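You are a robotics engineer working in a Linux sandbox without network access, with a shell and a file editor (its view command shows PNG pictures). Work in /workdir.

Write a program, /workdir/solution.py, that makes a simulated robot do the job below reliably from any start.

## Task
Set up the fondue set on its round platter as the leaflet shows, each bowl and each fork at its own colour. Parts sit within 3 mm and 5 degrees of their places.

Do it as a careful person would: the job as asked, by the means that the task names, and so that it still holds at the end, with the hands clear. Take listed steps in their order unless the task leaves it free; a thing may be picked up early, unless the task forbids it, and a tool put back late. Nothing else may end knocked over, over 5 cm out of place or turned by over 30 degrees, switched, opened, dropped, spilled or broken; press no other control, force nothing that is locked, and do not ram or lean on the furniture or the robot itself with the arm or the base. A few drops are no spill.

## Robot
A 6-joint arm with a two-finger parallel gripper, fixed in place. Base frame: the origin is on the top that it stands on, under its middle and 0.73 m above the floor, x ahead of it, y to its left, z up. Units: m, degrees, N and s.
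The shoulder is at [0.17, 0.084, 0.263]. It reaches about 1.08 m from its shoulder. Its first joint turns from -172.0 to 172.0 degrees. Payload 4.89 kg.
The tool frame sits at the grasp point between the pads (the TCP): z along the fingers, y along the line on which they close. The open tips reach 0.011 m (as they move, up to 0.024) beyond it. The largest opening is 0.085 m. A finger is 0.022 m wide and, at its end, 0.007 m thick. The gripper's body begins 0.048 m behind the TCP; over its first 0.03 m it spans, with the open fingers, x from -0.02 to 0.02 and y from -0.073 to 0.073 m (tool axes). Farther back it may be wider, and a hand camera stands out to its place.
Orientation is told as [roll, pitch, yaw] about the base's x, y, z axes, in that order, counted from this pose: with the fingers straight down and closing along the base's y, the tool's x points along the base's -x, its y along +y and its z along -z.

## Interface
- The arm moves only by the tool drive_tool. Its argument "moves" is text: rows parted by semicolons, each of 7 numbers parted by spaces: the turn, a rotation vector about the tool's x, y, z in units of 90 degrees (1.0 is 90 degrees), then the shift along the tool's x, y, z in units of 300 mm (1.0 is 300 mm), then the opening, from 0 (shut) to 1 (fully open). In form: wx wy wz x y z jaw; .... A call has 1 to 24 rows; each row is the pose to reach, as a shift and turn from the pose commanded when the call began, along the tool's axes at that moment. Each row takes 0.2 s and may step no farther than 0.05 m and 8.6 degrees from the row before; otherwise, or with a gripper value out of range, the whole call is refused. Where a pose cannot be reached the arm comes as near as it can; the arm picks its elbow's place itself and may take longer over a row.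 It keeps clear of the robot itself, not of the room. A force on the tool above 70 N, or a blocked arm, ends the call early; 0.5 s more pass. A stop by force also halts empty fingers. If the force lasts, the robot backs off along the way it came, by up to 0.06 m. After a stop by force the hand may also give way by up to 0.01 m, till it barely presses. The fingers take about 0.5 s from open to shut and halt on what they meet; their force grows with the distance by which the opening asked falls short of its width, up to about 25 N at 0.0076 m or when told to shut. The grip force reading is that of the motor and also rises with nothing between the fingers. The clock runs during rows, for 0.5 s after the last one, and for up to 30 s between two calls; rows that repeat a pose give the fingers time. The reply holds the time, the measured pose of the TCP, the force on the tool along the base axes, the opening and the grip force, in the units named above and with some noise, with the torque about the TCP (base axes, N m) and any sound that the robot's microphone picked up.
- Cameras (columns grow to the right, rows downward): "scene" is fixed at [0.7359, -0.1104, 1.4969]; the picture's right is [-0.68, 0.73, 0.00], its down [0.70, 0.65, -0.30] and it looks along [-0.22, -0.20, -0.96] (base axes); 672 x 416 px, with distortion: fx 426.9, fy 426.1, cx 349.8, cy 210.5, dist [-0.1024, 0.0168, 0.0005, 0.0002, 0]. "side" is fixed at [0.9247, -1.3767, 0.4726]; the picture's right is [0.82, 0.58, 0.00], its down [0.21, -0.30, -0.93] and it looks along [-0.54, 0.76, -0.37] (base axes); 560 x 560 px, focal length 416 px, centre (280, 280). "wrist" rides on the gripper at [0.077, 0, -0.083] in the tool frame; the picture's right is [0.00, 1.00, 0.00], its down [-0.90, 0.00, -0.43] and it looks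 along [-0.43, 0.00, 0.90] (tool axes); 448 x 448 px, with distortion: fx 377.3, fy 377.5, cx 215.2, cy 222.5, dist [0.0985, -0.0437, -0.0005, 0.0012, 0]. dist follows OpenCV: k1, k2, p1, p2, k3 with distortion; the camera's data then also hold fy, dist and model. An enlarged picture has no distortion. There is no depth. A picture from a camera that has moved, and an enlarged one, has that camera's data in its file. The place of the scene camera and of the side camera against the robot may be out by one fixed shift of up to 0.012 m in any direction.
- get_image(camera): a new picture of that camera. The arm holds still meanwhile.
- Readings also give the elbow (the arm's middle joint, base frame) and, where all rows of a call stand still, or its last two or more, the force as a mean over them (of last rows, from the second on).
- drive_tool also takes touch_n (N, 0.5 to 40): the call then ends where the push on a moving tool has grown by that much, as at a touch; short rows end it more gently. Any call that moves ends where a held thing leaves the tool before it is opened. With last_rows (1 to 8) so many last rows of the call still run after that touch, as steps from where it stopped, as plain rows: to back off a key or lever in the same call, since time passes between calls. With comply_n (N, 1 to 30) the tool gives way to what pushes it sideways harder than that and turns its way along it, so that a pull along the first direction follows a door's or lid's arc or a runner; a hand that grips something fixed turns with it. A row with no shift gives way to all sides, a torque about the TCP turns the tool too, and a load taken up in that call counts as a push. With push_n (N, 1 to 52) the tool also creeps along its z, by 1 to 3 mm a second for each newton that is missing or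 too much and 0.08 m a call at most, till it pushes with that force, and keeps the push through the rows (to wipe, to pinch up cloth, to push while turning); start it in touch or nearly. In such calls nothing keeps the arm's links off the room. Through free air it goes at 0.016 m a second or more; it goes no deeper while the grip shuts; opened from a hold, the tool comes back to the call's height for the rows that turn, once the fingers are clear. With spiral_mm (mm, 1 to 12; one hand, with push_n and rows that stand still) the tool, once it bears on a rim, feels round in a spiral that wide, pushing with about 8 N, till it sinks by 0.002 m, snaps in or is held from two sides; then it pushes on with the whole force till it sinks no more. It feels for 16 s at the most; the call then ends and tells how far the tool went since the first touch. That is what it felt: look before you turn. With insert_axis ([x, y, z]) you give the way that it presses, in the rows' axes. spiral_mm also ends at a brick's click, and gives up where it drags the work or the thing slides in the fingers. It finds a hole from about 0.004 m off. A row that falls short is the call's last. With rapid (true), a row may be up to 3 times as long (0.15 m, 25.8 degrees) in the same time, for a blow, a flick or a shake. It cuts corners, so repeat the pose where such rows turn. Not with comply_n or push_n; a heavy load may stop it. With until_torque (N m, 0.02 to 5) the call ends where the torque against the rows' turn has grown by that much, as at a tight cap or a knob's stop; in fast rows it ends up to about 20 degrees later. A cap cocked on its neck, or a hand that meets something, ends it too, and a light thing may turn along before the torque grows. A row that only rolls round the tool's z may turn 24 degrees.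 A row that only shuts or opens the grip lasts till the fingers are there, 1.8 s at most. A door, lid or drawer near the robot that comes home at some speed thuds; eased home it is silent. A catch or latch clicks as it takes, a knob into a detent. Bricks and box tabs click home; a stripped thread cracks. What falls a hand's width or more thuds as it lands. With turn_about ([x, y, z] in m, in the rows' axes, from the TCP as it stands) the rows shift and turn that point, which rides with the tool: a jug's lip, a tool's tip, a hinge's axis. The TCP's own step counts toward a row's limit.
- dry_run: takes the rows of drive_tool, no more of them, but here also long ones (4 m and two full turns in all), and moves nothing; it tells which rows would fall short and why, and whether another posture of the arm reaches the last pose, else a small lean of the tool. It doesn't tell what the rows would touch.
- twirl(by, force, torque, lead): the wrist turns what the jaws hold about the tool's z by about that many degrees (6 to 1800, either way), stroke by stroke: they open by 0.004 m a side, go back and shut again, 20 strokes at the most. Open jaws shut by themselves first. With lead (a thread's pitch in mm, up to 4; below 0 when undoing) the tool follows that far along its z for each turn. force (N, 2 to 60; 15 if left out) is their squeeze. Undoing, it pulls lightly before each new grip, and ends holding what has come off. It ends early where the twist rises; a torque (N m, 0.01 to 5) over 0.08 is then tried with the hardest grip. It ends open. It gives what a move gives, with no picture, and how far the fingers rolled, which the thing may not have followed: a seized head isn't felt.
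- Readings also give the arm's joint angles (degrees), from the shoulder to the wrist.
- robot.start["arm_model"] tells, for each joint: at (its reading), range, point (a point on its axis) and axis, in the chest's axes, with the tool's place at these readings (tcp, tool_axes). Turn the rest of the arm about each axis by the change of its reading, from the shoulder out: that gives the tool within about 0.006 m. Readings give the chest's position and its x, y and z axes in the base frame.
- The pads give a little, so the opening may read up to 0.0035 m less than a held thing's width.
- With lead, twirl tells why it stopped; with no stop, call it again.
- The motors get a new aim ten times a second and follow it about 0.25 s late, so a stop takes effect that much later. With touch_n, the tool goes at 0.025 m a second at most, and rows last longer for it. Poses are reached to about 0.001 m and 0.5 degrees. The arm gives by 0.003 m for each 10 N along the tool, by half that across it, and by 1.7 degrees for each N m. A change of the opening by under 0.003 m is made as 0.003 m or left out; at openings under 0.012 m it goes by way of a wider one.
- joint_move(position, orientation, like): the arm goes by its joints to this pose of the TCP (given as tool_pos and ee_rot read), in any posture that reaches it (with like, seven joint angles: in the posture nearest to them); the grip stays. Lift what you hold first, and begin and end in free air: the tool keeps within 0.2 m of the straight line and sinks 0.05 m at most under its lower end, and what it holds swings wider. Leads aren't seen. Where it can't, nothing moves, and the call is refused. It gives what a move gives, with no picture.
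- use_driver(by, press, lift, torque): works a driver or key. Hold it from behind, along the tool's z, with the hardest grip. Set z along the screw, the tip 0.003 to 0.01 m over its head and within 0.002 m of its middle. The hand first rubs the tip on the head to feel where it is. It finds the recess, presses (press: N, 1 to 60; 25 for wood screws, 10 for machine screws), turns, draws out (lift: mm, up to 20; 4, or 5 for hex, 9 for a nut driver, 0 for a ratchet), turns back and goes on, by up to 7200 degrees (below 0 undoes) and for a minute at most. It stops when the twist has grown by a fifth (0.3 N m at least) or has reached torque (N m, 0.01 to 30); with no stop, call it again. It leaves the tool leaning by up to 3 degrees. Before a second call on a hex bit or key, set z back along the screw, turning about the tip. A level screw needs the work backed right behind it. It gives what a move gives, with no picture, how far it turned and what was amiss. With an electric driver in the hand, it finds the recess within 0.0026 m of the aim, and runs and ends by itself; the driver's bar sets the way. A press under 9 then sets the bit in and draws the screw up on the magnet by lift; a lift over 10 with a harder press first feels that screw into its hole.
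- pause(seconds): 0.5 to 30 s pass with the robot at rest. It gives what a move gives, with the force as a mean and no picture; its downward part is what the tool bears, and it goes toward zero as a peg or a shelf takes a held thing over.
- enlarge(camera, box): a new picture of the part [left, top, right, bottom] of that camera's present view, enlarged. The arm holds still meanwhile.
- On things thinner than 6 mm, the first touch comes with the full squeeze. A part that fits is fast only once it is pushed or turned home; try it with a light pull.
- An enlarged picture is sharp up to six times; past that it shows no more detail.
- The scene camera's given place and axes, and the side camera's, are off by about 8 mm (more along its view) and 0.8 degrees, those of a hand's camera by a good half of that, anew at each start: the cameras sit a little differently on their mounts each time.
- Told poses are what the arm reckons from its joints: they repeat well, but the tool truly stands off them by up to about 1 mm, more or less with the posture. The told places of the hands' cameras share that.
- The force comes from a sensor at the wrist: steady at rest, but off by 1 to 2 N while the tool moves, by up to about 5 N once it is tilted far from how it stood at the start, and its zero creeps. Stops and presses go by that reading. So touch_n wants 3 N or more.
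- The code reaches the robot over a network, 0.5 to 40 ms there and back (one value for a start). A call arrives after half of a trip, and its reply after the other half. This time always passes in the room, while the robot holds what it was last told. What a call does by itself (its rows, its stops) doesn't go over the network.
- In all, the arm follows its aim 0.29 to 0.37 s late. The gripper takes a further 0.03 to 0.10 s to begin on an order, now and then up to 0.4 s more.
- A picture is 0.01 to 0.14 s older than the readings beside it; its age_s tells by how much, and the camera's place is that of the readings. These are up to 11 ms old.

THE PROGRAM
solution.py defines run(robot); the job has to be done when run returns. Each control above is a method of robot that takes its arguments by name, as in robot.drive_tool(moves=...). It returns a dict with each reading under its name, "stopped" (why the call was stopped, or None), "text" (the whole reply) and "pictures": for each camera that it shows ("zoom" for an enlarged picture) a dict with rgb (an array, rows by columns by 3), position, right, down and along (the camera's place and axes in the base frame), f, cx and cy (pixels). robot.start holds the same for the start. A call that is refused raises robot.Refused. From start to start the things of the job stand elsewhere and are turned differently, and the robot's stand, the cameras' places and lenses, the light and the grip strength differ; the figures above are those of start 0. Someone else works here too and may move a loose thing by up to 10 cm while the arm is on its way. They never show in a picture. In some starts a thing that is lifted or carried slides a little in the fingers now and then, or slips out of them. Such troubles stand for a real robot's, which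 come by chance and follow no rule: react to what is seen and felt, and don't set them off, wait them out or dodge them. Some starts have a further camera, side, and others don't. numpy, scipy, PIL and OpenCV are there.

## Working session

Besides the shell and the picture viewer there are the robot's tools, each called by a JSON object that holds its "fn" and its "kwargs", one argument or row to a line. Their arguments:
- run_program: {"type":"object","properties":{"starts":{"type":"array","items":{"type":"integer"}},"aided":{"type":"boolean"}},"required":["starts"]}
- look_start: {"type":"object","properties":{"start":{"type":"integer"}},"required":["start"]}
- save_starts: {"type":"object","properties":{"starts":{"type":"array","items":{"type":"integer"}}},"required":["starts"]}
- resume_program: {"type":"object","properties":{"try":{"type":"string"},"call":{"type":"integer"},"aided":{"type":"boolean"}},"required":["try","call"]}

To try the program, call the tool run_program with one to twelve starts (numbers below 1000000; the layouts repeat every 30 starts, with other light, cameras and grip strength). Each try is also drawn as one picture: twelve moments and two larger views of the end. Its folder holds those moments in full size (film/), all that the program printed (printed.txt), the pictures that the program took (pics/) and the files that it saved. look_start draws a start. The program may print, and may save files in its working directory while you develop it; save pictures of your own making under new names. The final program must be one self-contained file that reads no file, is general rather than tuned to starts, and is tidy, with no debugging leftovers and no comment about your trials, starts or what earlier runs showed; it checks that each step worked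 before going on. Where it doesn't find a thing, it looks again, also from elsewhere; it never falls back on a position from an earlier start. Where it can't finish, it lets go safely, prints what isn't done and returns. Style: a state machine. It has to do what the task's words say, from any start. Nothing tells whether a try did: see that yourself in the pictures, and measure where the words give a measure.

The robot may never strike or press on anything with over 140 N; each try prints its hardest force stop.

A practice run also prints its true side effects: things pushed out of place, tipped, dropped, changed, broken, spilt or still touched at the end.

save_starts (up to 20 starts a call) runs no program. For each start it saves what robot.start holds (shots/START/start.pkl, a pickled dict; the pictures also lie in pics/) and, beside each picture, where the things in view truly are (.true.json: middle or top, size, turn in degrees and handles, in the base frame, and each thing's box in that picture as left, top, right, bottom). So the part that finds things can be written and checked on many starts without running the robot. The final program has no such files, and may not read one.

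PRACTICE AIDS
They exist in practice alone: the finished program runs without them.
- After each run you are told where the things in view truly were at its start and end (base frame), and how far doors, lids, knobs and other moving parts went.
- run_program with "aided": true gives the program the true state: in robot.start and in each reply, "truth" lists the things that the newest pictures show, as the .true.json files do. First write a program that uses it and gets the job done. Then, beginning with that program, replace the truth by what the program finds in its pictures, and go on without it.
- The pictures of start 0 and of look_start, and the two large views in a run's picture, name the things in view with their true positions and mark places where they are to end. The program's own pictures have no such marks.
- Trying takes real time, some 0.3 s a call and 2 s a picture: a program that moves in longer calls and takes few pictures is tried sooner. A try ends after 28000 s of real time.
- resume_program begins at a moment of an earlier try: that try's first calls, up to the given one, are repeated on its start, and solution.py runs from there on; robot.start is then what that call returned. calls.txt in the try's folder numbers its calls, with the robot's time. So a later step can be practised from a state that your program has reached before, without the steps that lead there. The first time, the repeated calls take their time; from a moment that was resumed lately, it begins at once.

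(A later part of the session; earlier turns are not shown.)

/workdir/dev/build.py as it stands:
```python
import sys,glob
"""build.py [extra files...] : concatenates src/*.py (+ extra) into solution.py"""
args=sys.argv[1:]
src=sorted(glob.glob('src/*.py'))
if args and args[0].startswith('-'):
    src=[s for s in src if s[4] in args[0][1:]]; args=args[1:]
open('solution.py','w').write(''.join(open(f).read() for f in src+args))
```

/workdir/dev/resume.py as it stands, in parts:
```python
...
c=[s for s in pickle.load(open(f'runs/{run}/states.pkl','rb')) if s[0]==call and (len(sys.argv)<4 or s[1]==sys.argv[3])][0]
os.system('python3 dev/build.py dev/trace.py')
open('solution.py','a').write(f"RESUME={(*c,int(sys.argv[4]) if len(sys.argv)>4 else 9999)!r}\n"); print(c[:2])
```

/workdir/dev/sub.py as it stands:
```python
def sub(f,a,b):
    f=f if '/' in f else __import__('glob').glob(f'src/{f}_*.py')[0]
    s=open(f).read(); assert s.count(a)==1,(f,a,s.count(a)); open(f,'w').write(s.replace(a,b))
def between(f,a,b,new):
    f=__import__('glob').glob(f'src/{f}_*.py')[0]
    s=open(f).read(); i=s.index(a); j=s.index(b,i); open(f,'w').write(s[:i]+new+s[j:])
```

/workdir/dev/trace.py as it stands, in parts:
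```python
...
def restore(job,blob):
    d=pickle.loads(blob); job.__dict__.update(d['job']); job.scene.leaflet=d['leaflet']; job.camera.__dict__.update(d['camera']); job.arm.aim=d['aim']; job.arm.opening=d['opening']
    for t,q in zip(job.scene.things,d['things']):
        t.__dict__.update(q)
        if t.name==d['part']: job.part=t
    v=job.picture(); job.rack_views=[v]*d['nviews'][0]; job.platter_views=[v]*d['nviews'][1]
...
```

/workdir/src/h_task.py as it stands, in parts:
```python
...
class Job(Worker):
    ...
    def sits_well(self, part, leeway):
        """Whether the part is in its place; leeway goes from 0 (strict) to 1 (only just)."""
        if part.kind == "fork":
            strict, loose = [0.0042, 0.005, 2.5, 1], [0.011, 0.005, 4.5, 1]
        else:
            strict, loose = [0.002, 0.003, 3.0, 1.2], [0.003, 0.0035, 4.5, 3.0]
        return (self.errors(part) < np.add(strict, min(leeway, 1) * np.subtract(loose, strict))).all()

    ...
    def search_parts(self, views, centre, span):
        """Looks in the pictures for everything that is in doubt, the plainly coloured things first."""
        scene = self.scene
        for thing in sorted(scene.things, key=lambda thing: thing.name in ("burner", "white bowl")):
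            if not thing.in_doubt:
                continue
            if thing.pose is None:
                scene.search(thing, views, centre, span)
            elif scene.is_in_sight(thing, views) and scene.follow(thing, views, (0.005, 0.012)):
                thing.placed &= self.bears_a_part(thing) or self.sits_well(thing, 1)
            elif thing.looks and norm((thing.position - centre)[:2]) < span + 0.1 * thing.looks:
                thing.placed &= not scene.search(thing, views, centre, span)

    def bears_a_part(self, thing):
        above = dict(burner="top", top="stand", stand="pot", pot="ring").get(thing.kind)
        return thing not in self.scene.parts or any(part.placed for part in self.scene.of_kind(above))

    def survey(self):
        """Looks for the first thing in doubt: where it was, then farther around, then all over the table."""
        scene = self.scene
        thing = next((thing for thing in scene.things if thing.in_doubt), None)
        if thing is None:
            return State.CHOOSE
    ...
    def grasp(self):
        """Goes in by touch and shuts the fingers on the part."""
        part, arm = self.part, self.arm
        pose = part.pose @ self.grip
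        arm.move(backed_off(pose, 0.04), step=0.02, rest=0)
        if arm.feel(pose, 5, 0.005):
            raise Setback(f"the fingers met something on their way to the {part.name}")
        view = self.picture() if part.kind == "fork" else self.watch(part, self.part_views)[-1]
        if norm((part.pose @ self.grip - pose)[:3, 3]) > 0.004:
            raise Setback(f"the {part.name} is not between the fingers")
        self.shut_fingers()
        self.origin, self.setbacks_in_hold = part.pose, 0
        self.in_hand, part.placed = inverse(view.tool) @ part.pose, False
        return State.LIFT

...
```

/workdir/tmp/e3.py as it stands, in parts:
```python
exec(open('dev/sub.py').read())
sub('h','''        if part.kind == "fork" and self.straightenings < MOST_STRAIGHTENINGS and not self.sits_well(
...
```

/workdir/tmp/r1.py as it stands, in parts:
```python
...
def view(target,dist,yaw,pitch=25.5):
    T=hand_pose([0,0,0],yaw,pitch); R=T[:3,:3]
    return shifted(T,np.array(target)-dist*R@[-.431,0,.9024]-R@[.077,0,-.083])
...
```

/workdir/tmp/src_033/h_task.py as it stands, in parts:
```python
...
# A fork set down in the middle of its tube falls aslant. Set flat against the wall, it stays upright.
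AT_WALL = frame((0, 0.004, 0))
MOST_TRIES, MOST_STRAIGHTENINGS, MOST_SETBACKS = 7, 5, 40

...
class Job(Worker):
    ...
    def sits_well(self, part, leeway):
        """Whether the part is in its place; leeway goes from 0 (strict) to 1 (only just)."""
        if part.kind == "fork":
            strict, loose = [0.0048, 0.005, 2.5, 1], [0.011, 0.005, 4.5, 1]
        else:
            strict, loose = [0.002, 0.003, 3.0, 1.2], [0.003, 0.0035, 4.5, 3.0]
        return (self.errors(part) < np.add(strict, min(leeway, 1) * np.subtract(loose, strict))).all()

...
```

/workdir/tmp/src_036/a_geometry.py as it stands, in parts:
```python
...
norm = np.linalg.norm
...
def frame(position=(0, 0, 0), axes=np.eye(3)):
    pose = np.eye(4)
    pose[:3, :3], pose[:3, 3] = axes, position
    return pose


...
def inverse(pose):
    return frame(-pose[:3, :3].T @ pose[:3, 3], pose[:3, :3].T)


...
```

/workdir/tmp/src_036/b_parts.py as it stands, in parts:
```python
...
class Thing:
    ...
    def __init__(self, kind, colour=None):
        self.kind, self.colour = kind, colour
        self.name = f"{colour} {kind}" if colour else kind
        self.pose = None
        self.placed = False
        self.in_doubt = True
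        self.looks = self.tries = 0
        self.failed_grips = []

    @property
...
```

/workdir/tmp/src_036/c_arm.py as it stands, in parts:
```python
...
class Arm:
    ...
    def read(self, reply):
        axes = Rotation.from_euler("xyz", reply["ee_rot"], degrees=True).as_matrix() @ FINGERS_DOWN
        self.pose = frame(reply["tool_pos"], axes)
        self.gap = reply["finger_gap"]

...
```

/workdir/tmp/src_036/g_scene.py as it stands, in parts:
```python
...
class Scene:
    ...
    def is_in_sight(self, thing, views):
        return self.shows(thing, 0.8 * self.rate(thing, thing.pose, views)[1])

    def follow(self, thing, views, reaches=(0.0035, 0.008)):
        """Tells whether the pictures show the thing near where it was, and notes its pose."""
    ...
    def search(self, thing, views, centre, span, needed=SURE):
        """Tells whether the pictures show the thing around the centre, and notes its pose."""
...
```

```bash
cd /workdir; cp tmp/src_033/*.py src/; python3 - <<'E'
exec(open('dev/sub.py').read())
sub('h','AT_WALL = frame((0, 0.004, 0))','AT_WALL = frame((0, 0.0038, 0))')
sub('h','MOST_SETBACKS = 7, 5, 40','MOST_SETBACKS = 7, 3, 40')
sub('h','strict, loose = [0.0048, 0.005, 2.5, 1], [0.011, 0.005, 4.5, 1]','strict, loose = [0.0046, 0.005, 2.5, 1], [0.011, 0.005, 4.5, 1]')
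sub('b','''        self.placed = False
        self.in_doubt = True
        self.looks = self.tries = 0
        self.failed_grips = []
''','''        self.is_set, self.in_doubt = False, True
        self.looks = self.tries = self.objections = 0
        self.failed_grips = []

    @property
    def placed(self):
        """Whether it was set in its place and has not since shown out of it twice running."""
        return self.is_set and self.objections < 2
''')
between('h','''            elif scene.is_in_sight(thing, views) and scene.follow(thing, views, (0.005, 0.012)):''','''    def bears_a_part''','''            elif scene.is_in_sight(thing, views) and scene.follow(thing, views, (0.005, 0.012)):
                self.review(thing)
            elif thing.looks and norm((thing.position - centre)[:2]) < span + 0.1 * thing.looks:
                if scene.search(thing, views, centre, span):
                    self.review(thing)

    def review(self, thing):
        """Asks for a second look, from elsewhere, at a part that was set and seems to have left its place."""
        is_amiss = thing.is_set and not (self.bears_a_part(thing) or self.sits_well(thing, 1))
        thing.objections = thing.objections + 1 if is_amiss else 0
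        if thing.objections == 1:
            thing.in_doubt, thing.looks = True, 1

''')
sub('h','''        self.in_hand, part.placed = inverse(view.tool) @ part.pose, False
''','''        self.in_hand, part.is_set, self.inspected = inverse(view.tool) @ part.pose, False, False
''')
E
sed -n '/def check(self)/,/def turn_pot/p' src/h_task.py
```

```text
    def check(self):
        """Looks at the part from where the hand is, and from two more places unless all is plainly well."""
        part, set_at = self.part, self.part.pose
        views = [] if part.kind in (*LARGE, "fork") else [self.picture()]
        if not self.is_plainly_well(views):
            part.pose = set_at
            views += self.look_from_two_sides(part, 0.3)
            if self.spot is None:
                self.confirm(self.scene.platter, views)
            self.confirm(part, views)
        if self.given_up:
            return State.RETURN_RACK
        if self.spot is not None:
            return State.CHOOSE
        if part.kind == "fork" and self.straightenings < MOST_STRAIGHTENINGS and not self.sits_well(part, 0):
            return State.STRAIGHTEN if self.errors(part)[0] < 0.02 else State.CHOOSE
        part.placed = self.sits_well(part, 1 if part.kind == "fork" else (part.tries - 1) / 3)
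        if part.kind == "pot" and not part.placed and (self.errors(part) < [0.002, 0.003, 3, 8]).all():
            return State.TURN_POT
        return State.CHOOSE

    def straighten(self):
        """Takes a fork that leans in its tube or slot by the cap and stands it up again."""
        arm, pose = self.arm, self.part.pose @ self.grip
        self.straightenings += 1
        self.travel(backed_off(pose, APPROACH))
        arm.set_opening(GRIPS["fork"][1])
        if arm.feel(pose, 5, 0.005):
            raise Setback(f"the fingers met something on their way to the {self.part.name}")
        self.shut_fingers()
        arm.shift(0.004 * UP, step=0.002)
        self.stand_fork()
        return State.RELEASE

    def turn_pot(self):
```

```bash
cd /workdir; python3 - <<'E'
exec(open('dev/sub.py').read())
sub('h','''        part.placed = self.sits_well(part, 1 if part.kind == "fork" else (part.tries - 1) / 3)
''','''        part.is_set, part.objections = self.sits_well(part, (part.tries - 1 - (part.kind == "fork")) / 3), 0
''')
sub('h','min(leeway, 1) * np.subtract','np.clip(leeway, 0, 1) * np.subtract')
sub('dev/trace.py',"        t.__dict__.update(q)\n","        t.__dict__.update(q); t.is_set=q.get('placed',t.is_set)\n")
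E
cat dev/resume.py; grep -n "CHOOSE\|SURVEY" runs/036_start155/trace.txt | sed -n '/ 5[0-9][0-9] /p' | head -12 | cut -c1-120
```

```text
"""resume.py RUN CALL [STATE] [maxcalls]: builds solution.py that goes on from the state that began after CALL calls"""
import sys,pickle,os
run,call=sys.argv[1],int(sys.argv[2])
c=[s for s in pickle.load(open(f'runs/{run}/states.pkl','rb')) if s[0]==call and (len(sys.argv)<4 or s[1]==sys.argv[3])][0]
os.system('python3 dev/build.py dev/trace.py')
open('solution.py','a').write(f"RESUME={(*c,int(sys.argv[4]) if len(sys.argv)>4 else 9999)!r}\n"); print(c[:2])
166: 523 CHOOSE    cpu 0.1 blue fork [384.2 -88.7   8. ] t1.0 gap 24.8 [vs truth [-0.8  0.2 -0. ] y0.0 t1]
174: 555 CHOOSE    cpu 0.0 
175: 555 SURVEY    cpu 2.7 doubt: white bowl, blue fork
176: 559 SURVEY    cpu 0.6 doubt: 
177: 563 SURVEY    cpu 0.0 doubt: 
178: 563 CHOOSE    cpu 0.1 
179: 563 CHOOSE    cpu 0.0 
181: 572 SURVEY    cpu 0.2 doubt: 
182: 576 SURVEY    cpu 0.0 doubt: 
184: 576 CHOOSE    cpu 0.1 purple bowl [ 244.8 -578.9   21.9] t11.3 gap 52.2 
186: 580 SURVEY    cpu 0.2 doubt: purple bowl
187: 584 SURVEY    cpu 0.3 doubt: 
```

```bash
cd /workdir; python3 dev/resume.py 036_start155 555 CHOOSE
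```

```text
(555, 'CHOOSE')
```

{"fn": "resume_program", "kwargs": {
  "try": "036_start155",
  "call": 555,
  "aided": true
}}

```text
start 155: the program ran to its end; ended at 904 s after 22 calls; force stops 0; side effects: none; picture: runs/037_start155/film.png
truly, at the start (base frame, m): fondue platter middle [0.301, -0.483, 0.041], turned 86.0 degrees; spirit burner middle [0.531, -0.201, 0.015], turned 21.0 degrees; burner top middle [0.355, -0.263, 0.02], turned 90.0 degrees; iron pot stand middle [0.502, -0.759, 0.047], turned 40.0 degrees; fondue pot middle [0.167, -0.821, 0.051], turned 173.0 degrees; splash ring middle [0.432, -0.934, 0.022], turned 5.0 degrees; red sauce bowl middle [0.333, -0.109, 0.026], turned 179.0 degrees; red fondue fork middle [0.247, -0.17, 0.123], turned 90.0 degrees; yellow sauce bowl middle [0.443, -0.187, 0.026], turned 90.0 degrees; yellow fondue fork middle [0.246, -0.05, 0.123], turned 90.0 degrees; green sauce bowl middle [0.355, -0.035, 0.026], turned 90.0 degrees; green fondue fork middle [0.247, -0.25, 0.123], turned 90.0 degrees; blue sauce bowl middle [0.462, -0.019, 0.026], turned 73.0 degrees; blue fondue fork middle [0.247, -0.09, 0.123], turned 90.0 degrees; white sauce bowl middle [0.463, -0.109, 0.026], turned -82.0 degrees; white fondue fork middle [0.247, -0.13, 0.123], turned 90.0 degrees
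truly, at the end (base frame, m): fondue platter middle [0.301, -0.483, 0.041], turned 86.0 degrees; spirit burner middle [0.301, -0.483, 0.037], turned 21.0 degrees; burner top middle [0.301, -0.484, 0.057], turned 86.0 degrees; iron pot stand middle [0.302, -0.483, 0.066], turned 86.0 degrees; fondue pot middle [0.328, -0.443, 0.145], turned 57.0 degrees; splash ring middle [0.301, -0.483, 0.195], turned 26.0 degrees; red sauce bowl middle [0.194, -0.477, 0.04], turned 82.0 degrees; red fondue fork middle [0.198, -0.414, 0.137], turned 87.0 degrees; yellow sauce bowl middle [0.252, -0.387, 0.04], turned 12.0 degrees; yellow fondue fork middle [0.311, -0.358, 0.137], turned 87.0 degrees; green sauce bowl middle [0.361, -0.394, 0.04], turned 11.0 degrees; green fondue fork middle [0.416, -0.427, 0.137], turned 87.0 degrees; blue sauce bowl middle [0.409, -0.49, 0.04], turned 70.0 degrees; blue fondue fork middle [0.408, -0.553, 0.137], turned 86.0 degrees; white sauce bowl middle [0.35, -0.58, 0.04], turned -26.0 degrees; white fondue fork middle [0.291, -0.609, 0.137], turned 87.0 degrees
undone: [] setbacks 1 calls 577 t 904.3
```

```bash
cd /workdir; cut -c1-200 runs/037_start155/trace.txt; python3 dev/build.py dev/trace.py; rm -rf tmp/src_038; cp -r src tmp/src_038
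```

```text
 556 CHOOSE    cpu 0.0 
 556 SURVEY    cpu 2.7 doubt: white bowl, blue fork
 560 SURVEY    cpu 0.5 doubt: 
 564 SURVEY    cpu 0.0 doubt: 
 564 CHOOSE    cpu 0.0 
 564 RETURN_RACK cpu 0.2 rack [ 233. -151.    0.] yaw 0.9 pulled -0.014
The fondue set is set up.
 575 FINISH    cpu 0.0 
```

{"fn": "run_program", "kwargs": {
  "starts": [158,159,160,161,162,163,164,165,166,167,168,169],
  "aided": true
}}

```text
start 158: the program ran to its end; ended at 1002 s after 630 calls; force stops 0; side effects: none; picture: runs/038_start158/film.png
truly, at the start (base frame, m): fondue platter middle [0.248, -0.483, 0.041], turned 92.0 degrees; spirit burner middle [0.395, -0.264, 0.023], turned 90.0 degrees; burner top middle [0.482, -0.186, 0.012], turned -5.0 degrees; iron pot stand middle [0.35, -0.756, 0.052], turned 95.0 degrees; fondue pot middle [0.171, -0.867, 0.05], turned -99.0 degrees; splash ring middle [0.394, -0.922, 0.022], turned 132.0 degrees; red sauce bowl middle [0.307, -0.112, 0.026], turned 90.0 degrees; red fondue fork middle [0.2, -0.17, 0.123], turned 90.0 degrees; yellow sauce bowl middle [0.395, -0.188, 0.026], turned 90.0 degrees; yellow fondue fork middle [0.2, -0.05, 0.123], turned 90.0 degrees; green sauce bowl middle [0.307, -0.036, 0.026], turned 90.0 degrees; green fondue fork middle [0.2, -0.25, 0.123], turned 90.0 degrees; blue sauce bowl middle [0.406, -0.018, 0.026], turned -167.0 degrees; blue fondue fork middle [0.2, -0.09, 0.123], turned 90.0 degrees; white sauce bowl middle [0.395, -0.112, 0.026], turned 90.0 degrees; white fondue fork middle [0.2, -0.13, 0.123], turned 90.0 degrees
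truly, at the end (base frame, m): fondue platter middle [0.249, -0.483, 0.041], turned 92.0 degrees; spirit burner middle [0.248, -0.483, 0.037], turned 107.0 degrees; burner top middle [0.249, -0.483, 0.057], turned 2.0 degrees; iron pot stand middle [0.249, -0.484, 0.066], turned 92.0 degrees; fondue pot middle [0.271, -0.442, 0.145], turned 61.0 degrees; splash ring middle [0.249, -0.483, 0.195], turned 92.0 degrees; red sauce bowl middle [0.141, -0.486, 0.04], turned 18.0 degrees; red fondue fork middle [0.134, -0.425, 0.137], turned 91.0 degrees; yellow sauce bowl middle [0.191, -0.392, 0.04], turned 33.0 degrees; yellow fondue fork middle [0.246, -0.357, 0.137], turned 97.0 degrees; green sauce bowl middle [0.299, -0.388, 0.04], turned 17.0 degrees; green fondue fork middle [0.352, -0.416, 0.137], turned 92.0 degrees; blue sauce bowl middle [0.356, -0.479, 0.04], turned 180.0 degrees; blue fondue fork middle [0.363, -0.542, 0.137], turned 85.0 degrees; white sauce bowl middle [0.307, -0.575, 0.04], turned 122.0 degrees; white fondue fork middle [0.256, -0.609, 0.137], turned 95.0 degrees
undone: [] setbacks 1 calls 630 t 1002.3

start 159: the program ran to its end; ended at 862 s after 549 calls; force stops 0; side effects: none; picture: runs/038_start159/film.png
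truly, at the start (base frame, m): fondue platter middle [0.308, -0.43, 0.041], turned 95.0 degrees; spirit burner middle [0.443, -0.213, 0.023], turned 90.0 degrees; burner top middle [0.355, -0.213, 0.02], turned 90.0 degrees; iron pot stand middle [0.42, -0.698, 0.052], turned 91.0 degrees; fondue pot middle [0.207, -0.824, 0.051], turned -111.0 degrees; splash ring middle [0.474, -0.874, 0.022], turned -93.0 degrees; red sauce bowl middle [0.355, -0.061, 0.026], turned 90.0 degrees; red fondue fork middle [0.247, -0.12, 0.123], turned 90.0 degrees; yellow sauce bowl middle [0.443, -0.137, 0.026], turned 90.0 degrees; yellow fondue fork middle [0.247, 0.0, 0.123], turned 90.0 degrees; green sauce bowl middle [0.355, 0.015, 0.026], turned 90.0 degrees; green fondue fork middle [0.247, -0.2, 0.123], turned 90.0 degrees; blue sauce bowl middle [0.458, 0.039, 0.026], turned -100.0 degrees; blue fondue fork middle [0.247, -0.04, 0.123], turned 90.0 degrees; white sauce bowl middle [0.547, -0.101, 0.018], turned 140.0 degrees; white fondue fork middle [0.247, -0.08, 0.123], turned 90.0 degrees
truly, at the end (base frame, m): fondue platter middle [0.308, -0.43, 0.041], turned 95.0 degrees; spirit burner middle [0.308, -0.431, 0.037], turned 110.0 degrees; burner top middle [0.308, -0.43, 0.057], turned 95.0 degrees; iron pot stand middle [0.308, -0.431, 0.066], turned 95.0 degrees; fondue pot middle [0.327, -0.387, 0.145], turned 66.0 degrees; splash ring middle [0.308, -0.431, 0.195], turned -145.0 degrees; red sauce bowl middle [0.2, -0.44, 0.04], turned 50.0 degrees; red fondue fork middle [0.191, -0.377, 0.137], turned 95.0 degrees; yellow sauce bowl middle [0.246, -0.341, 0.04], turned -25.0 degrees; yellow fondue fork middle [0.3, -0.304, 0.137], turned 95.0 degrees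; green sauce bowl middle [0.354, -0.332, 0.04], turned 20.0 degrees; green fondue fork middle [0.414, -0.358, 0.137], turned 97.0 degrees; blue sauce bowl middle [0.415, -0.421, 0.04], turned -139.0 degrees; blue fondue fork middle [0.424, -0.483, 0.137], turned 94.0 degrees; white sauce bowl middle [0.37, -0.519, 0.04], turned 175.0 degrees; white fondue fork middle [0.321, -0.555, 0.137], turned 95.0 degrees
undone: [] setbacks 0 calls 549 t 861.6

start 160: the program ran to its end; ended at 1143 s after 710 calls; force stops 0; side effects: none; picture: runs/038_start160/film.png
truly, at the start (base frame, m): fondue platter middle [0.307, -0.483, 0.041], turned 92.0 degrees; spirit burner middle [0.443, -0.263, 0.023], turned 90.0 degrees; burner top middle [0.524, -0.193, 0.012], turned -109.0 degrees; iron pot stand middle [0.431, -0.737, 0.052], turned 92.0 degrees; fondue pot middle [0.213, -0.85, 0.051], turned -79.0 degrees; splash ring middle [0.436, -0.898, 0.022], turned 92.0 degrees; red sauce bowl middle [0.355, -0.111, 0.026], turned 90.0 degrees; red fondue fork middle [0.247, -0.17, 0.123], turned 90.0 degrees; yellow sauce bowl middle [0.443, -0.187, 0.026], turned 90.0 degrees; yellow fondue fork middle [0.247, -0.05, 0.123], turned 90.0 degrees; green sauce bowl middle [0.307, -0.028, 0.026], turned -27.0 degrees; green fondue fork middle [0.247, -0.25, 0.123], turned 90.0 degrees; blue sauce bowl middle [0.491, -0.026, 0.024], turned -82.0 degrees; blue fondue fork middle [0.247, -0.09, 0.123], turned 90.0 degrees; white sauce bowl middle [0.443, -0.111, 0.026], turned 90.0 degrees; white fondue fork middle [0.247, -0.13, 0.123], turned 90.0 degrees
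truly, at the end (base frame, m): fondue platter middle [0.307, -0.483, 0.041], turned 92.0 degrees; spirit burner middle [0.307, -0.484, 0.037], turned 107.0 degrees; burner top middle [0.307, -0.484, 0.057], turned -87.0 degrees; iron pot stand middle [0.307, -0.484, 0.066], turned 92.0 degrees; fondue pot middle [0.33, -0.442, 0.145], turned 61.0 degrees; splash ring middle [0.306, -0.485, 0.195], turned 92.0 degrees; red sauce bowl middle [0.199, -0.488, 0.04], turned 33.0 degrees; red fondue fork middle [0.198, -0.425, 0.137], turned 93.0 degrees; yellow sauce bowl middle [0.249, -0.392, 0.04], turned 17.0 degrees; yellow fondue fork middle [0.304, -0.357, 0.137], turned 92.0 degrees; green sauce bowl middle [0.357, -0.388, 0.04], turned -54.0 degrees; green fondue fork middle [0.415, -0.416, 0.137], turned 92.0 degrees; blue sauce bowl middle [0.415, -0.479, 0.04], turned -79.0 degrees; blue fondue fork middle [0.415, -0.542, 0.137], turned 92.0 degrees; white sauce bowl middle [0.365, -0.574, 0.04], turned 93.0 degrees; white fondue fork middle [0.315, -0.609, 0.137], turned 93.0 degrees
undone: [] setbacks 1 calls 710 t 1142.7

start 161: the program ran to its end; ended at 1005 s after 627 calls; force stops 0; side effects: none; picture: runs/038_start161/film.png
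truly, at the start (base frame, m): fondue platter middle [0.323, -0.473, 0.041], turned 90.0 degrees; spirit burner middle [0.434, -0.213, 0.023], turned -90.0 degrees; burner top middle [0.357, -0.264, 0.02], turned 90.0 degrees; iron pot stand middle [0.431, -0.759, 0.052], turned 83.0 degrees; fondue pot middle [0.234, -0.846, 0.051], turned -106.0 degrees; splash ring middle [0.471, -0.923, 0.022], turned -16.0 degrees; red sauce bowl middle [0.357, -0.112, 0.026], turned 90.0 degrees; red fondue fork middle [0.25, -0.17, 0.123], turned 90.0 degrees; yellow sauce bowl middle [0.529, -0.172, 0.018], turned -103.0 degrees; yellow fondue fork middle [0.25, -0.05, 0.123], turned 90.0 degrees; green sauce bowl middle [0.313, -0.029, 0.026], turned -159.0 degrees; green fondue fork middle [0.25, -0.25, 0.123], turned 90.0 degrees; blue sauce bowl middle [0.445, -0.036, 0.026], turned 90.0 degrees; blue fondue fork middle [0.25, -0.09, 0.123], turned 90.0 degrees; white sauce bowl middle [0.445, -0.112, 0.026], turned 90.0 degrees; white fondue fork middle [0.25, -0.13, 0.123], turned 90.0 degrees
truly, at the end (base frame, m): fondue platter middle [0.294, -0.469, 0.041], turned 89.0 degrees; spirit burner middle [0.294, -0.47, 0.037], turned -108.0 degrees; burner top middle [0.294, -0.469, 0.057], turned 89.0 degrees; iron pot stand middle [0.294, -0.469, 0.066], turned 90.0 degrees; fondue pot middle [0.317, -0.427, 0.145], turned 60.0 degrees; splash ring middle [0.294, -0.469, 0.195], turned -90.0 degrees; red sauce bowl middle [0.187, -0.467, 0.04], turned 30.0 degrees; red fondue fork middle [0.183, -0.404, 0.137], turned 90.0 degrees; yellow sauce bowl middle [0.241, -0.374, 0.04], turned -120.0 degrees; yellow fondue fork middle [0.298, -0.343, 0.137], turned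 90.0 degrees; green sauce bowl middle [0.349, -0.376, 0.04], turned -179.0 degrees; green fondue fork middle [0.406, -0.407, 0.137], turned 89.0 degrees; blue sauce bowl middle [0.402, -0.471, 0.04], turned 75.0 degrees; blue fondue fork middle [0.404, -0.533, 0.137], turned 90.0 degrees; white sauce bowl middle [0.346, -0.563, 0.04], turned 119.0 degrees; white fondue fork middle [0.295, -0.595, 0.137], turned 89.0 degrees
undone: [] setbacks 0 calls 627 t 1005.2

start 162: the program ran to its end; ended at 971 s after 612 calls; force stops 0; side effects: none; picture: runs/038_start162/film.png
truly, at the start (base frame, m): fondue platter middle [0.268, -0.473, 0.041], turned 88.0 degrees; spirit burner middle [0.475, -0.194, 0.015], turned 97.0 degrees; burner top middle [0.307, -0.264, 0.02], turned 90.0 degrees; iron pot stand middle [0.44, -0.739, 0.049], turned -102.0 degrees; fondue pot middle [0.166, -0.782, 0.05], turned -87.0 degrees; splash ring middle [0.433, -0.92, 0.022], turned -16.0 degrees; red sauce bowl middle [0.307, -0.112, 0.026], turned 90.0 degrees; red fondue fork middle [0.2, -0.17, 0.123], turned 90.0 degrees; yellow sauce bowl middle [0.395, -0.188, 0.026], turned 90.0 degrees; yellow fondue fork middle [0.2, -0.05, 0.123], turned 90.0 degrees; green sauce bowl middle [0.262, -0.037, 0.026], turned -1.0 degrees; green fondue fork middle [0.2, -0.25, 0.123], turned 90.0 degrees; blue sauce bowl middle [0.433, -0.037, 0.026], turned 171.0 degrees; blue fondue fork middle [0.2, -0.09, 0.123], turned 90.0 degrees; white sauce bowl middle [0.395, -0.112, 0.026], turned 90.0 degrees; white fondue fork middle [0.2, -0.13, 0.123], turned 90.0 degrees
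truly, at the end (base frame, m): fondue platter middle [0.268, -0.473, 0.041], turned 88.0 degrees; spirit burner middle [0.268, -0.473, 0.037], turned 65.0 degrees; burner top middle [0.268, -0.472, 0.057], turned 44.0 degrees; iron pot stand middle [0.268, -0.473, 0.066], turned -151.0 degrees; fondue pot middle [0.292, -0.432, 0.145], turned 59.0 degrees; splash ring middle [0.267, -0.473, 0.195], turned -92.0 degrees; red sauce bowl middle [0.16, -0.47, 0.04], turned 43.0 degrees; red fondue fork middle [0.158, -0.406, 0.137], turned 89.0 degrees; yellow sauce bowl middle [0.217, -0.378, 0.04], turned 14.0 degrees; yellow fondue fork middle [0.274, -0.347, 0.137], turned 89.0 degrees; green sauce bowl middle [0.325, -0.381, 0.04], turned -16.0 degrees; green fondue fork middle [0.381, -0.413, 0.137], turned 88.0 degrees; blue sauce bowl middle [0.375, -0.476, 0.04], turned -144.0 degrees; blue fondue fork middle [0.377, -0.539, 0.137], turned 88.0 degrees; white sauce bowl middle [0.32, -0.568, 0.04], turned 133.0 degrees; white fondue fork middle [0.266, -0.599, 0.137], turned 89.0 degrees
undone: [] setbacks 0 calls 612 t 971.0

start 163: the program ran to its end; ended at 1026 s after 633 calls; force stops 0; side effects: none; picture: runs/038_start163/film.png
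truly, at the start (base frame, m): fondue platter middle [0.299, -0.477, 0.041], turned 87.0 degrees; spirit burner middle [0.443, -0.263, 0.023], turned 90.0 degrees; burner top middle [0.528, -0.232, 0.012], turned 118.0 degrees; iron pot stand middle [0.503, -0.724, 0.05], turned -9.0 degrees; fondue pot middle [0.224, -0.868, 0.051], turned -78.0 degrees; splash ring middle [0.409, -0.906, 0.022], turned 171.0 degrees; red sauce bowl middle [0.355, -0.111, 0.026], turned 90.0 degrees; red fondue fork middle [0.247, -0.17, 0.123], turned 90.0 degrees; yellow sauce bowl middle [0.443, -0.187, 0.026], turned 90.0 degrees; yellow fondue fork middle [0.247, -0.05, 0.123], turned 90.0 degrees; green sauce bowl middle [0.327, -0.023, 0.026], turned -35.0 degrees; green fondue fork middle [0.247, -0.25, 0.123], turned 90.0 degrees; blue sauce bowl middle [0.443, -0.035, 0.026], turned 90.0 degrees; blue fondue fork middle [0.247, -0.09, 0.123], turned 90.0 degrees; white sauce bowl middle [0.443, -0.111, 0.026], turned 90.0 degrees; white fondue fork middle [0.247, -0.13, 0.123], turned 90.0 degrees
truly, at the end (base frame, m): fondue platter middle [0.299, -0.477, 0.041], turned 87.0 degrees; spirit burner middle [0.299, -0.477, 0.037], turned 117.0 degrees; burner top middle [0.299, -0.477, 0.057], turned 132.0 degrees; iron pot stand middle [0.299, -0.477, 0.066], turned -33.0 degrees; fondue pot middle [0.325, -0.438, 0.145], turned 57.0 degrees; splash ring middle [0.299, -0.478, 0.195], turned -153.0 degrees; red sauce bowl middle [0.191, -0.471, 0.04], turned 27.0 degrees; red fondue fork middle [0.191, -0.408, 0.137], turned 87.0 degrees; yellow sauce bowl middle [0.25, -0.38, 0.04], turned 12.0 degrees; yellow fondue fork middle [0.308, -0.351, 0.137], turned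 88.0 degrees; green sauce bowl middle [0.358, -0.386, 0.04], turned -68.0 degrees; green fondue fork middle [0.414, -0.42, 0.137], turned 87.0 degrees; blue sauce bowl middle [0.407, -0.483, 0.04], turned 87.0 degrees; blue fondue fork middle [0.407, -0.546, 0.137], turned 86.0 degrees; white sauce bowl middle [0.347, -0.573, 0.04], turned 87.0 degrees; white fondue fork middle [0.294, -0.603, 0.137], turned 87.0 degrees
undone: [] setbacks 0 calls 633 t 1025.7

start 164: the program ran to its end; ended at 879 s after 562 calls; force stops 0; side effects: none; picture: runs/038_start164/film.png
truly, at the start (base frame, m): fondue platter middle [0.31, -0.49, 0.041], turned 89.0 degrees; spirit burner middle [0.468, -0.254, 0.023], turned 38.0 degrees; burner top middle [0.335, -0.265, 0.02], turned -171.0 degrees; iron pot stand middle [0.423, -0.734, 0.052], turned 90.0 degrees; fondue pot middle [0.208, -0.878, 0.051], turned 115.0 degrees; splash ring middle [0.461, -0.919, 0.022], turned -86.0 degrees; red sauce bowl middle [0.343, -0.101, 0.026], turned -29.0 degrees; red fondue fork middle [0.247, -0.17, 0.123], turned 90.0 degrees; yellow sauce bowl middle [0.536, -0.16, 0.018], turned 97.0 degrees; yellow fondue fork middle [0.247, -0.05, 0.123], turned 90.0 degrees; green sauce bowl middle [0.34, -0.017, 0.026], turned -85.0 degrees; green fondue fork middle [0.247, -0.25, 0.123], turned 90.0 degrees; blue sauce bowl middle [0.443, -0.035, 0.026], turned 90.0 degrees; blue fondue fork middle [0.247, -0.09, 0.123], turned 90.0 degrees; white sauce bowl middle [0.443, -0.111, 0.026], turned 90.0 degrees; white fondue fork middle [0.247, -0.13, 0.123], turned 90.0 degrees
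truly, at the end (base frame, m): fondue platter middle [0.31, -0.489, 0.041], turned 89.0 degrees; spirit burner middle [0.31, -0.49, 0.037], turned 38.0 degrees; burner top middle [0.309, -0.49, 0.057], turned 179.0 degrees; iron pot stand middle [0.31, -0.49, 0.066], turned 89.0 degrees; fondue pot middle [0.334, -0.449, 0.145], turned 59.0 degrees; splash ring middle [0.309, -0.49, 0.195], turned -91.0 degrees; red sauce bowl middle [0.203, -0.488, 0.04], turned -107.0 degrees; red fondue fork middle [0.204, -0.425, 0.137], turned 89.0 degrees; yellow sauce bowl middle [0.257, -0.395, 0.04], turned 67.0 degrees; yellow fondue fork middle [0.314, -0.364, 0.137], turned 89.0 degrees; green sauce bowl middle [0.365, -0.397, 0.04], turned -145.0 degrees; green fondue fork middle [0.422, -0.428, 0.137], turned 89.0 degrees; blue sauce bowl middle [0.418, -0.491, 0.04], turned 89.0 degrees; blue fondue fork middle [0.421, -0.554, 0.137], turned 89.0 degrees; white sauce bowl middle [0.362, -0.584, 0.04], turned 119.0 degrees; white fondue fork middle [0.309, -0.615, 0.137], turned 89.0 degrees
undone: [] setbacks 0 calls 562 t 878.6

start 165: the program ran to its end; ended at 872 s after 538 calls; force stops 0; side effects: none; picture: runs/038_start165/film.png
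truly, at the start (base frame, m): fondue platter middle [0.29, -0.479, 0.041], turned 91.0 degrees; spirit burner middle [0.442, -0.258, 0.023], turned 92.0 degrees; burner top middle [0.354, -0.262, 0.02], turned 92.0 degrees; iron pot stand middle [0.422, -0.729, 0.052], turned 88.0 degrees; fondue pot middle [0.209, -0.805, 0.051], turned 180.0 degrees; splash ring middle [0.43, -0.92, 0.022], turned -98.0 degrees; red sauce bowl middle [0.348, -0.11, 0.026], turned 92.0 degrees; red fondue fork middle [0.243, -0.172, 0.123], turned 92.0 degrees; yellow sauce bowl middle [0.439, -0.182, 0.026], turned 92.0 degrees; yellow fondue fork middle [0.238, -0.052, 0.123], turned 92.0 degrees; green sauce bowl middle [0.345, -0.034, 0.026], turned 92.0 degrees; green fondue fork middle [0.246, -0.252, 0.123], turned 92.0 degrees; blue sauce bowl middle [0.433, -0.03, 0.026], turned 92.0 degrees; blue fondue fork middle [0.24, -0.092, 0.123], turned 92.0 degrees; white sauce bowl middle [0.533, -0.126, 0.018], turned 86.0 degrees; white fondue fork middle [0.241, -0.132, 0.123], turned 92.0 degrees
truly, at the end (base frame, m): fondue platter middle [0.29, -0.479, 0.041], turned 91.0 degrees; spirit burner middle [0.29, -0.479, 0.037], turned 108.0 degrees; burner top middle [0.29, -0.479, 0.057], turned 90.0 degrees; iron pot stand middle [0.29, -0.48, 0.066], turned 91.0 degrees; fondue pot middle [0.313, -0.438, 0.145], turned 61.0 degrees; splash ring middle [0.29, -0.479, 0.195], turned -150.0 degrees; red sauce bowl middle [0.182, -0.481, 0.04], turned 18.0 degrees; red fondue fork middle [0.182, -0.418, 0.137], turned 90.0 degrees; yellow sauce bowl middle [0.235, -0.387, 0.04], turned 3.0 degrees; yellow fondue fork middle [0.286, -0.353, 0.137], turned 91.0 degrees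; green sauce bowl middle [0.343, -0.385, 0.04], turned 18.0 degrees; green fondue fork middle [0.4, -0.415, 0.137], turned 91.0 degrees; blue sauce bowl middle [0.398, -0.478, 0.04], turned 63.0 degrees; blue fondue fork middle [0.402, -0.541, 0.137], turned 91.0 degrees; white sauce bowl middle [0.346, -0.572, 0.04], turned 116.0 degrees; white fondue fork middle [0.294, -0.605, 0.137], turned 92.0 degrees
undone: [] setbacks 0 calls 538 t 872.2

start 166: the program ran to its end; ended at 899 s after 582 calls; force stops 0; side effects: none; picture: runs/038_start166/film.png
truly, at the start (base frame, m): fondue platter middle [0.303, -0.479, 0.041], turned 95.0 degrees; spirit burner middle [0.42, -0.261, 0.023], turned 84.0 degrees; burner top middle [0.539, -0.162, 0.012], turned -14.0 degrees; iron pot stand middle [0.44, -0.749, 0.052], turned 84.0 degrees; fondue pot middle [0.173, -0.89, 0.051], turned -156.0 degrees; splash ring middle [0.425, -0.909, 0.022], turned 84.0 degrees; red sauce bowl middle [0.371, -0.132, 0.026], turned -172.0 degrees; red fondue fork middle [0.25, -0.17, 0.123], turned 90.0 degrees; yellow sauce bowl middle [0.445, -0.188, 0.026], turned 90.0 degrees; yellow fondue fork middle [0.249, -0.05, 0.123], turned 90.0 degrees; green sauce bowl middle [0.376, -0.014, 0.026], turned -165.0 degrees; green fondue fork middle [0.25, -0.25, 0.123], turned 90.0 degrees; blue sauce bowl middle [0.458, -0.013, 0.026], turned -78.0 degrees; blue fondue fork middle [0.249, -0.09, 0.123], turned 90.0 degrees; white sauce bowl middle [0.445, -0.112, 0.026], turned 90.0 degrees; white fondue fork middle [0.25, -0.13, 0.123], turned 90.0 degrees
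truly, at the end (base frame, m): fondue platter middle [0.303, -0.479, 0.041], turned 95.0 degrees; spirit burner middle [0.303, -0.479, 0.037], turned 89.0 degrees; burner top middle [0.303, -0.479, 0.057], turned 4.0 degrees; iron pot stand middle [0.303, -0.479, 0.066], turned 94.0 degrees; fondue pot middle [0.323, -0.437, 0.145], turned 64.0 degrees; splash ring middle [0.302, -0.479, 0.195], turned 95.0 degrees; red sauce bowl middle [0.196, -0.487, 0.04], turned 133.0 degrees; red fondue fork middle [0.192, -0.424, 0.137], turned 95.0 degrees; yellow sauce bowl middle [0.241, -0.39, 0.04], turned 50.0 degrees; yellow fondue fork middle [0.29, -0.353, 0.137], turned 95.0 degrees; green sauce bowl middle [0.349, -0.382, 0.04], turned -160.0 degrees; green fondue fork middle [0.409, -0.407, 0.137], turned 94.0 degrees; blue sauce bowl middle [0.41, -0.471, 0.04], turned -89.0 degrees; blue fondue fork middle [0.419, -0.533, 0.137], turned 95.0 degrees; white sauce bowl middle [0.365, -0.568, 0.04], turned 110.0 degrees; white fondue fork middle [0.315, -0.604, 0.137], turned 95.0 degrees
undone: [] setbacks 1 calls 582 t 899.0

start 167: the program ran to its end; ended at 1067 s after 668 calls; force stops 0; side effects: none; picture: runs/038_start167/film.png
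truly, at the start (base frame, m): fondue platter middle [0.31, -0.435, 0.041], turned 93.0 degrees; spirit burner middle [0.522, -0.171, 0.015], turned -12.0 degrees; burner top middle [0.355, -0.213, 0.02], turned 90.0 degrees; iron pot stand middle [0.43, -0.681, 0.052], turned 90.0 degrees; fondue pot middle [0.14, -0.74, 0.042], turned -174.0 degrees; splash ring middle [0.457, -0.878, 0.022], turned 131.0 degrees; red sauce bowl middle [0.355, -0.061, 0.026], turned 90.0 degrees; red fondue fork middle [0.247, -0.12, 0.123], turned 90.0 degrees; yellow sauce bowl middle [0.443, -0.137, 0.026], turned 90.0 degrees; yellow fondue fork middle [0.247, 0.0, 0.123], turned 90.0 degrees; green sauce bowl middle [0.393, 0.036, 0.026], turned 134.0 degrees; green fondue fork middle [0.247, -0.2, 0.123], turned 90.0 degrees; blue sauce bowl middle [0.517, 0.027, 0.018], turned -132.0 degrees; blue fondue fork middle [0.247, -0.04, 0.123], turned 90.0 degrees; white sauce bowl middle [0.443, -0.061, 0.026], turned 90.0 degrees; white fondue fork middle [0.247, -0.08, 0.123], turned 90.0 degrees
truly, at the end (base frame, m): fondue platter middle [0.31, -0.435, 0.041], turned 93.0 degrees; spirit burner middle [0.311, -0.435, 0.037], turned -10.0 degrees; burner top middle [0.311, -0.435, 0.057], turned 93.0 degrees; iron pot stand middle [0.31, -0.434, 0.066], turned 93.0 degrees; fondue pot middle [0.332, -0.392, 0.145], turned 63.0 degrees; splash ring middle [0.311, -0.435, 0.195], turned 93.0 degrees; red sauce bowl middle [0.203, -0.44, 0.04], turned 29.0 degrees; red fondue fork middle [0.201, -0.377, 0.137], turned 93.0 degrees; yellow sauce bowl middle [0.252, -0.344, 0.04], turned -12.0 degrees; yellow fondue fork middle [0.307, -0.309, 0.137], turned 93.0 degrees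; green sauce bowl middle [0.359, -0.339, 0.04], turned 138.0 degrees; green fondue fork middle [0.418, -0.367, 0.137], turned 92.0 degrees; blue sauce bowl middle [0.418, -0.429, 0.04], turned -128.0 degrees; blue fondue fork middle [0.425, -0.492, 0.137], turned 93.0 degrees; white sauce bowl middle [0.369, -0.525, 0.04], turned 78.0 degrees; white fondue fork middle [0.315, -0.561, 0.137], turned 90.0 degrees
undone: [] setbacks 0 calls 668 t 1067.0

start 168: the program ran to its end; ended at 969 s after 630 calls; force stops 0; side effects: none; picture: runs/038_start168/film.png
truly, at the start (base frame, m): fondue platter middle [0.288, -0.479, 0.041], turned 90.0 degrees; spirit burner middle [0.529, -0.244, 0.015], turned 105.0 degrees; burner top middle [0.355, -0.263, 0.02], turned 90.0 degrees; iron pot stand middle [0.43, -0.731, 0.052], turned 90.0 degrees; fondue pot middle [0.211, -0.874, 0.051], turned 105.0 degrees; splash ring middle [0.47, -0.916, 0.022], turned -111.0 degrees; red sauce bowl middle [0.355, -0.111, 0.026], turned 90.0 degrees; red fondue fork middle [0.247, -0.17, 0.123], turned 90.0 degrees; yellow sauce bowl middle [0.443, -0.187, 0.026], turned 90.0 degrees; yellow fondue fork middle [0.247, -0.05, 0.123], turned 90.0 degrees; green sauce bowl middle [0.322, -0.026, 0.026], turned -156.0 degrees; green fondue fork middle [0.247, -0.25, 0.123], turned 90.0 degrees; blue sauce bowl middle [0.443, -0.035, 0.026], turned 90.0 degrees; blue fondue fork middle [0.247, -0.09, 0.123], turned 90.0 degrees; white sauce bowl middle [0.521, -0.074, 0.018], turned -89.0 degrees; white fondue fork middle [0.247, -0.13, 0.123], turned 90.0 degrees
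truly, at the end (base frame, m): fondue platter middle [0.288, -0.48, 0.041], turned 90.0 degrees; spirit burner middle [0.288, -0.48, 0.037], turned 105.0 degrees; burner top middle [0.288, -0.48, 0.057], turned 90.0 degrees; iron pot stand middle [0.288, -0.48, 0.066], turned 90.0 degrees; fondue pot middle [0.312, -0.438, 0.145], turned 61.0 degrees; splash ring middle [0.287, -0.48, 0.195], turned -91.0 degrees; red sauce bowl middle [0.18, -0.48, 0.04], turned 30.0 degrees; red fondue fork middle [0.181, -0.417, 0.137], turned 89.0 degrees; yellow sauce bowl middle [0.233, -0.386, 0.04], turned 15.0 degrees; yellow fondue fork middle [0.29, -0.354, 0.137], turned 90.0 degrees; green sauce bowl middle [0.342, -0.387, 0.04], turned 175.0 degrees; green fondue fork middle [0.399, -0.416, 0.137], turned 94.0 degrees; blue sauce bowl middle [0.396, -0.48, 0.04], turned 60.0 degrees; blue fondue fork middle [0.4, -0.542, 0.137], turned 91.0 degrees; white sauce bowl middle [0.343, -0.573, 0.04], turned -30.0 degrees; white fondue fork middle [0.29, -0.606, 0.137], turned 89.0 degrees
undone: [] setbacks 2 calls 630 t 968.8

start 169: the program ran to its end; ended at 929 s after 592 calls; force stops 0; side effects: none; picture: runs/038_start169/film.png
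truly, at the start (base frame, m): fondue platter middle [0.3, -0.476, 0.041], turned 91.0 degrees; spirit burner middle [0.538, -0.162, 0.015], turned -85.0 degrees; burner top middle [0.357, -0.264, 0.02], turned 90.0 degrees; iron pot stand middle [0.432, -0.74, 0.052], turned 95.0 degrees; fondue pot middle [0.264, -0.812, 0.051], turned 97.0 degrees; splash ring middle [0.506, -0.927, 0.021], turned 51.0 degrees; red sauce bowl middle [0.357, -0.112, 0.026], turned 90.0 degrees; red fondue fork middle [0.25, -0.17, 0.123], turned 90.0 degrees; yellow sauce bowl middle [0.445, -0.188, 0.026], turned 90.0 degrees; yellow fondue fork middle [0.25, -0.05, 0.123], turned 90.0 degrees; green sauce bowl middle [0.357, -0.036, 0.026], turned 90.0 degrees; green fondue fork middle [0.25, -0.25, 0.123], turned 90.0 degrees; blue sauce bowl middle [0.496, -0.023, 0.024], turned 108.0 degrees; blue fondue fork middle [0.25, -0.09, 0.123], turned 90.0 degrees; white sauce bowl middle [0.445, -0.112, 0.026], turned 90.0 degrees; white fondue fork middle [0.25, -0.13, 0.123], turned 90.0 degrees
truly, at the end (base frame, m): fondue platter middle [0.3, -0.476, 0.041], turned 91.0 degrees; spirit burner middle [0.301, -0.477, 0.037], turned -83.0 degrees; burner top middle [0.301, -0.476, 0.057], turned 91.0 degrees; iron pot stand middle [0.301, -0.477, 0.066], turned 91.0 degrees; fondue pot middle [0.323, -0.435, 0.145], turned 61.0 degrees; splash ring middle [0.299, -0.476, 0.195], turned 151.0 degrees; red sauce bowl middle [0.192, -0.48, 0.04], turned 32.0 degrees; red fondue fork middle [0.192, -0.416, 0.137], turned 92.0 degrees; yellow sauce bowl middle [0.244, -0.384, 0.04], turned 16.0 degrees; yellow fondue fork middle [0.3, -0.35, 0.137], turned 92.0 degrees; green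 sauce bowl middle [0.352, -0.382, 0.04], turned 17.0 degrees; green fondue fork middle [0.41, -0.411, 0.137], turned 92.0 degrees; blue sauce bowl middle [0.408, -0.474, 0.04], turned 140.0 degrees; blue fondue fork middle [0.409, -0.537, 0.137], turned 95.0 degrees; white sauce bowl middle [0.357, -0.568, 0.04], turned 92.0 degrees; white fondue fork middle [0.307, -0.602, 0.137], turned 92.0 degrees
undone: [] setbacks 2 calls 592 t 929.1
```

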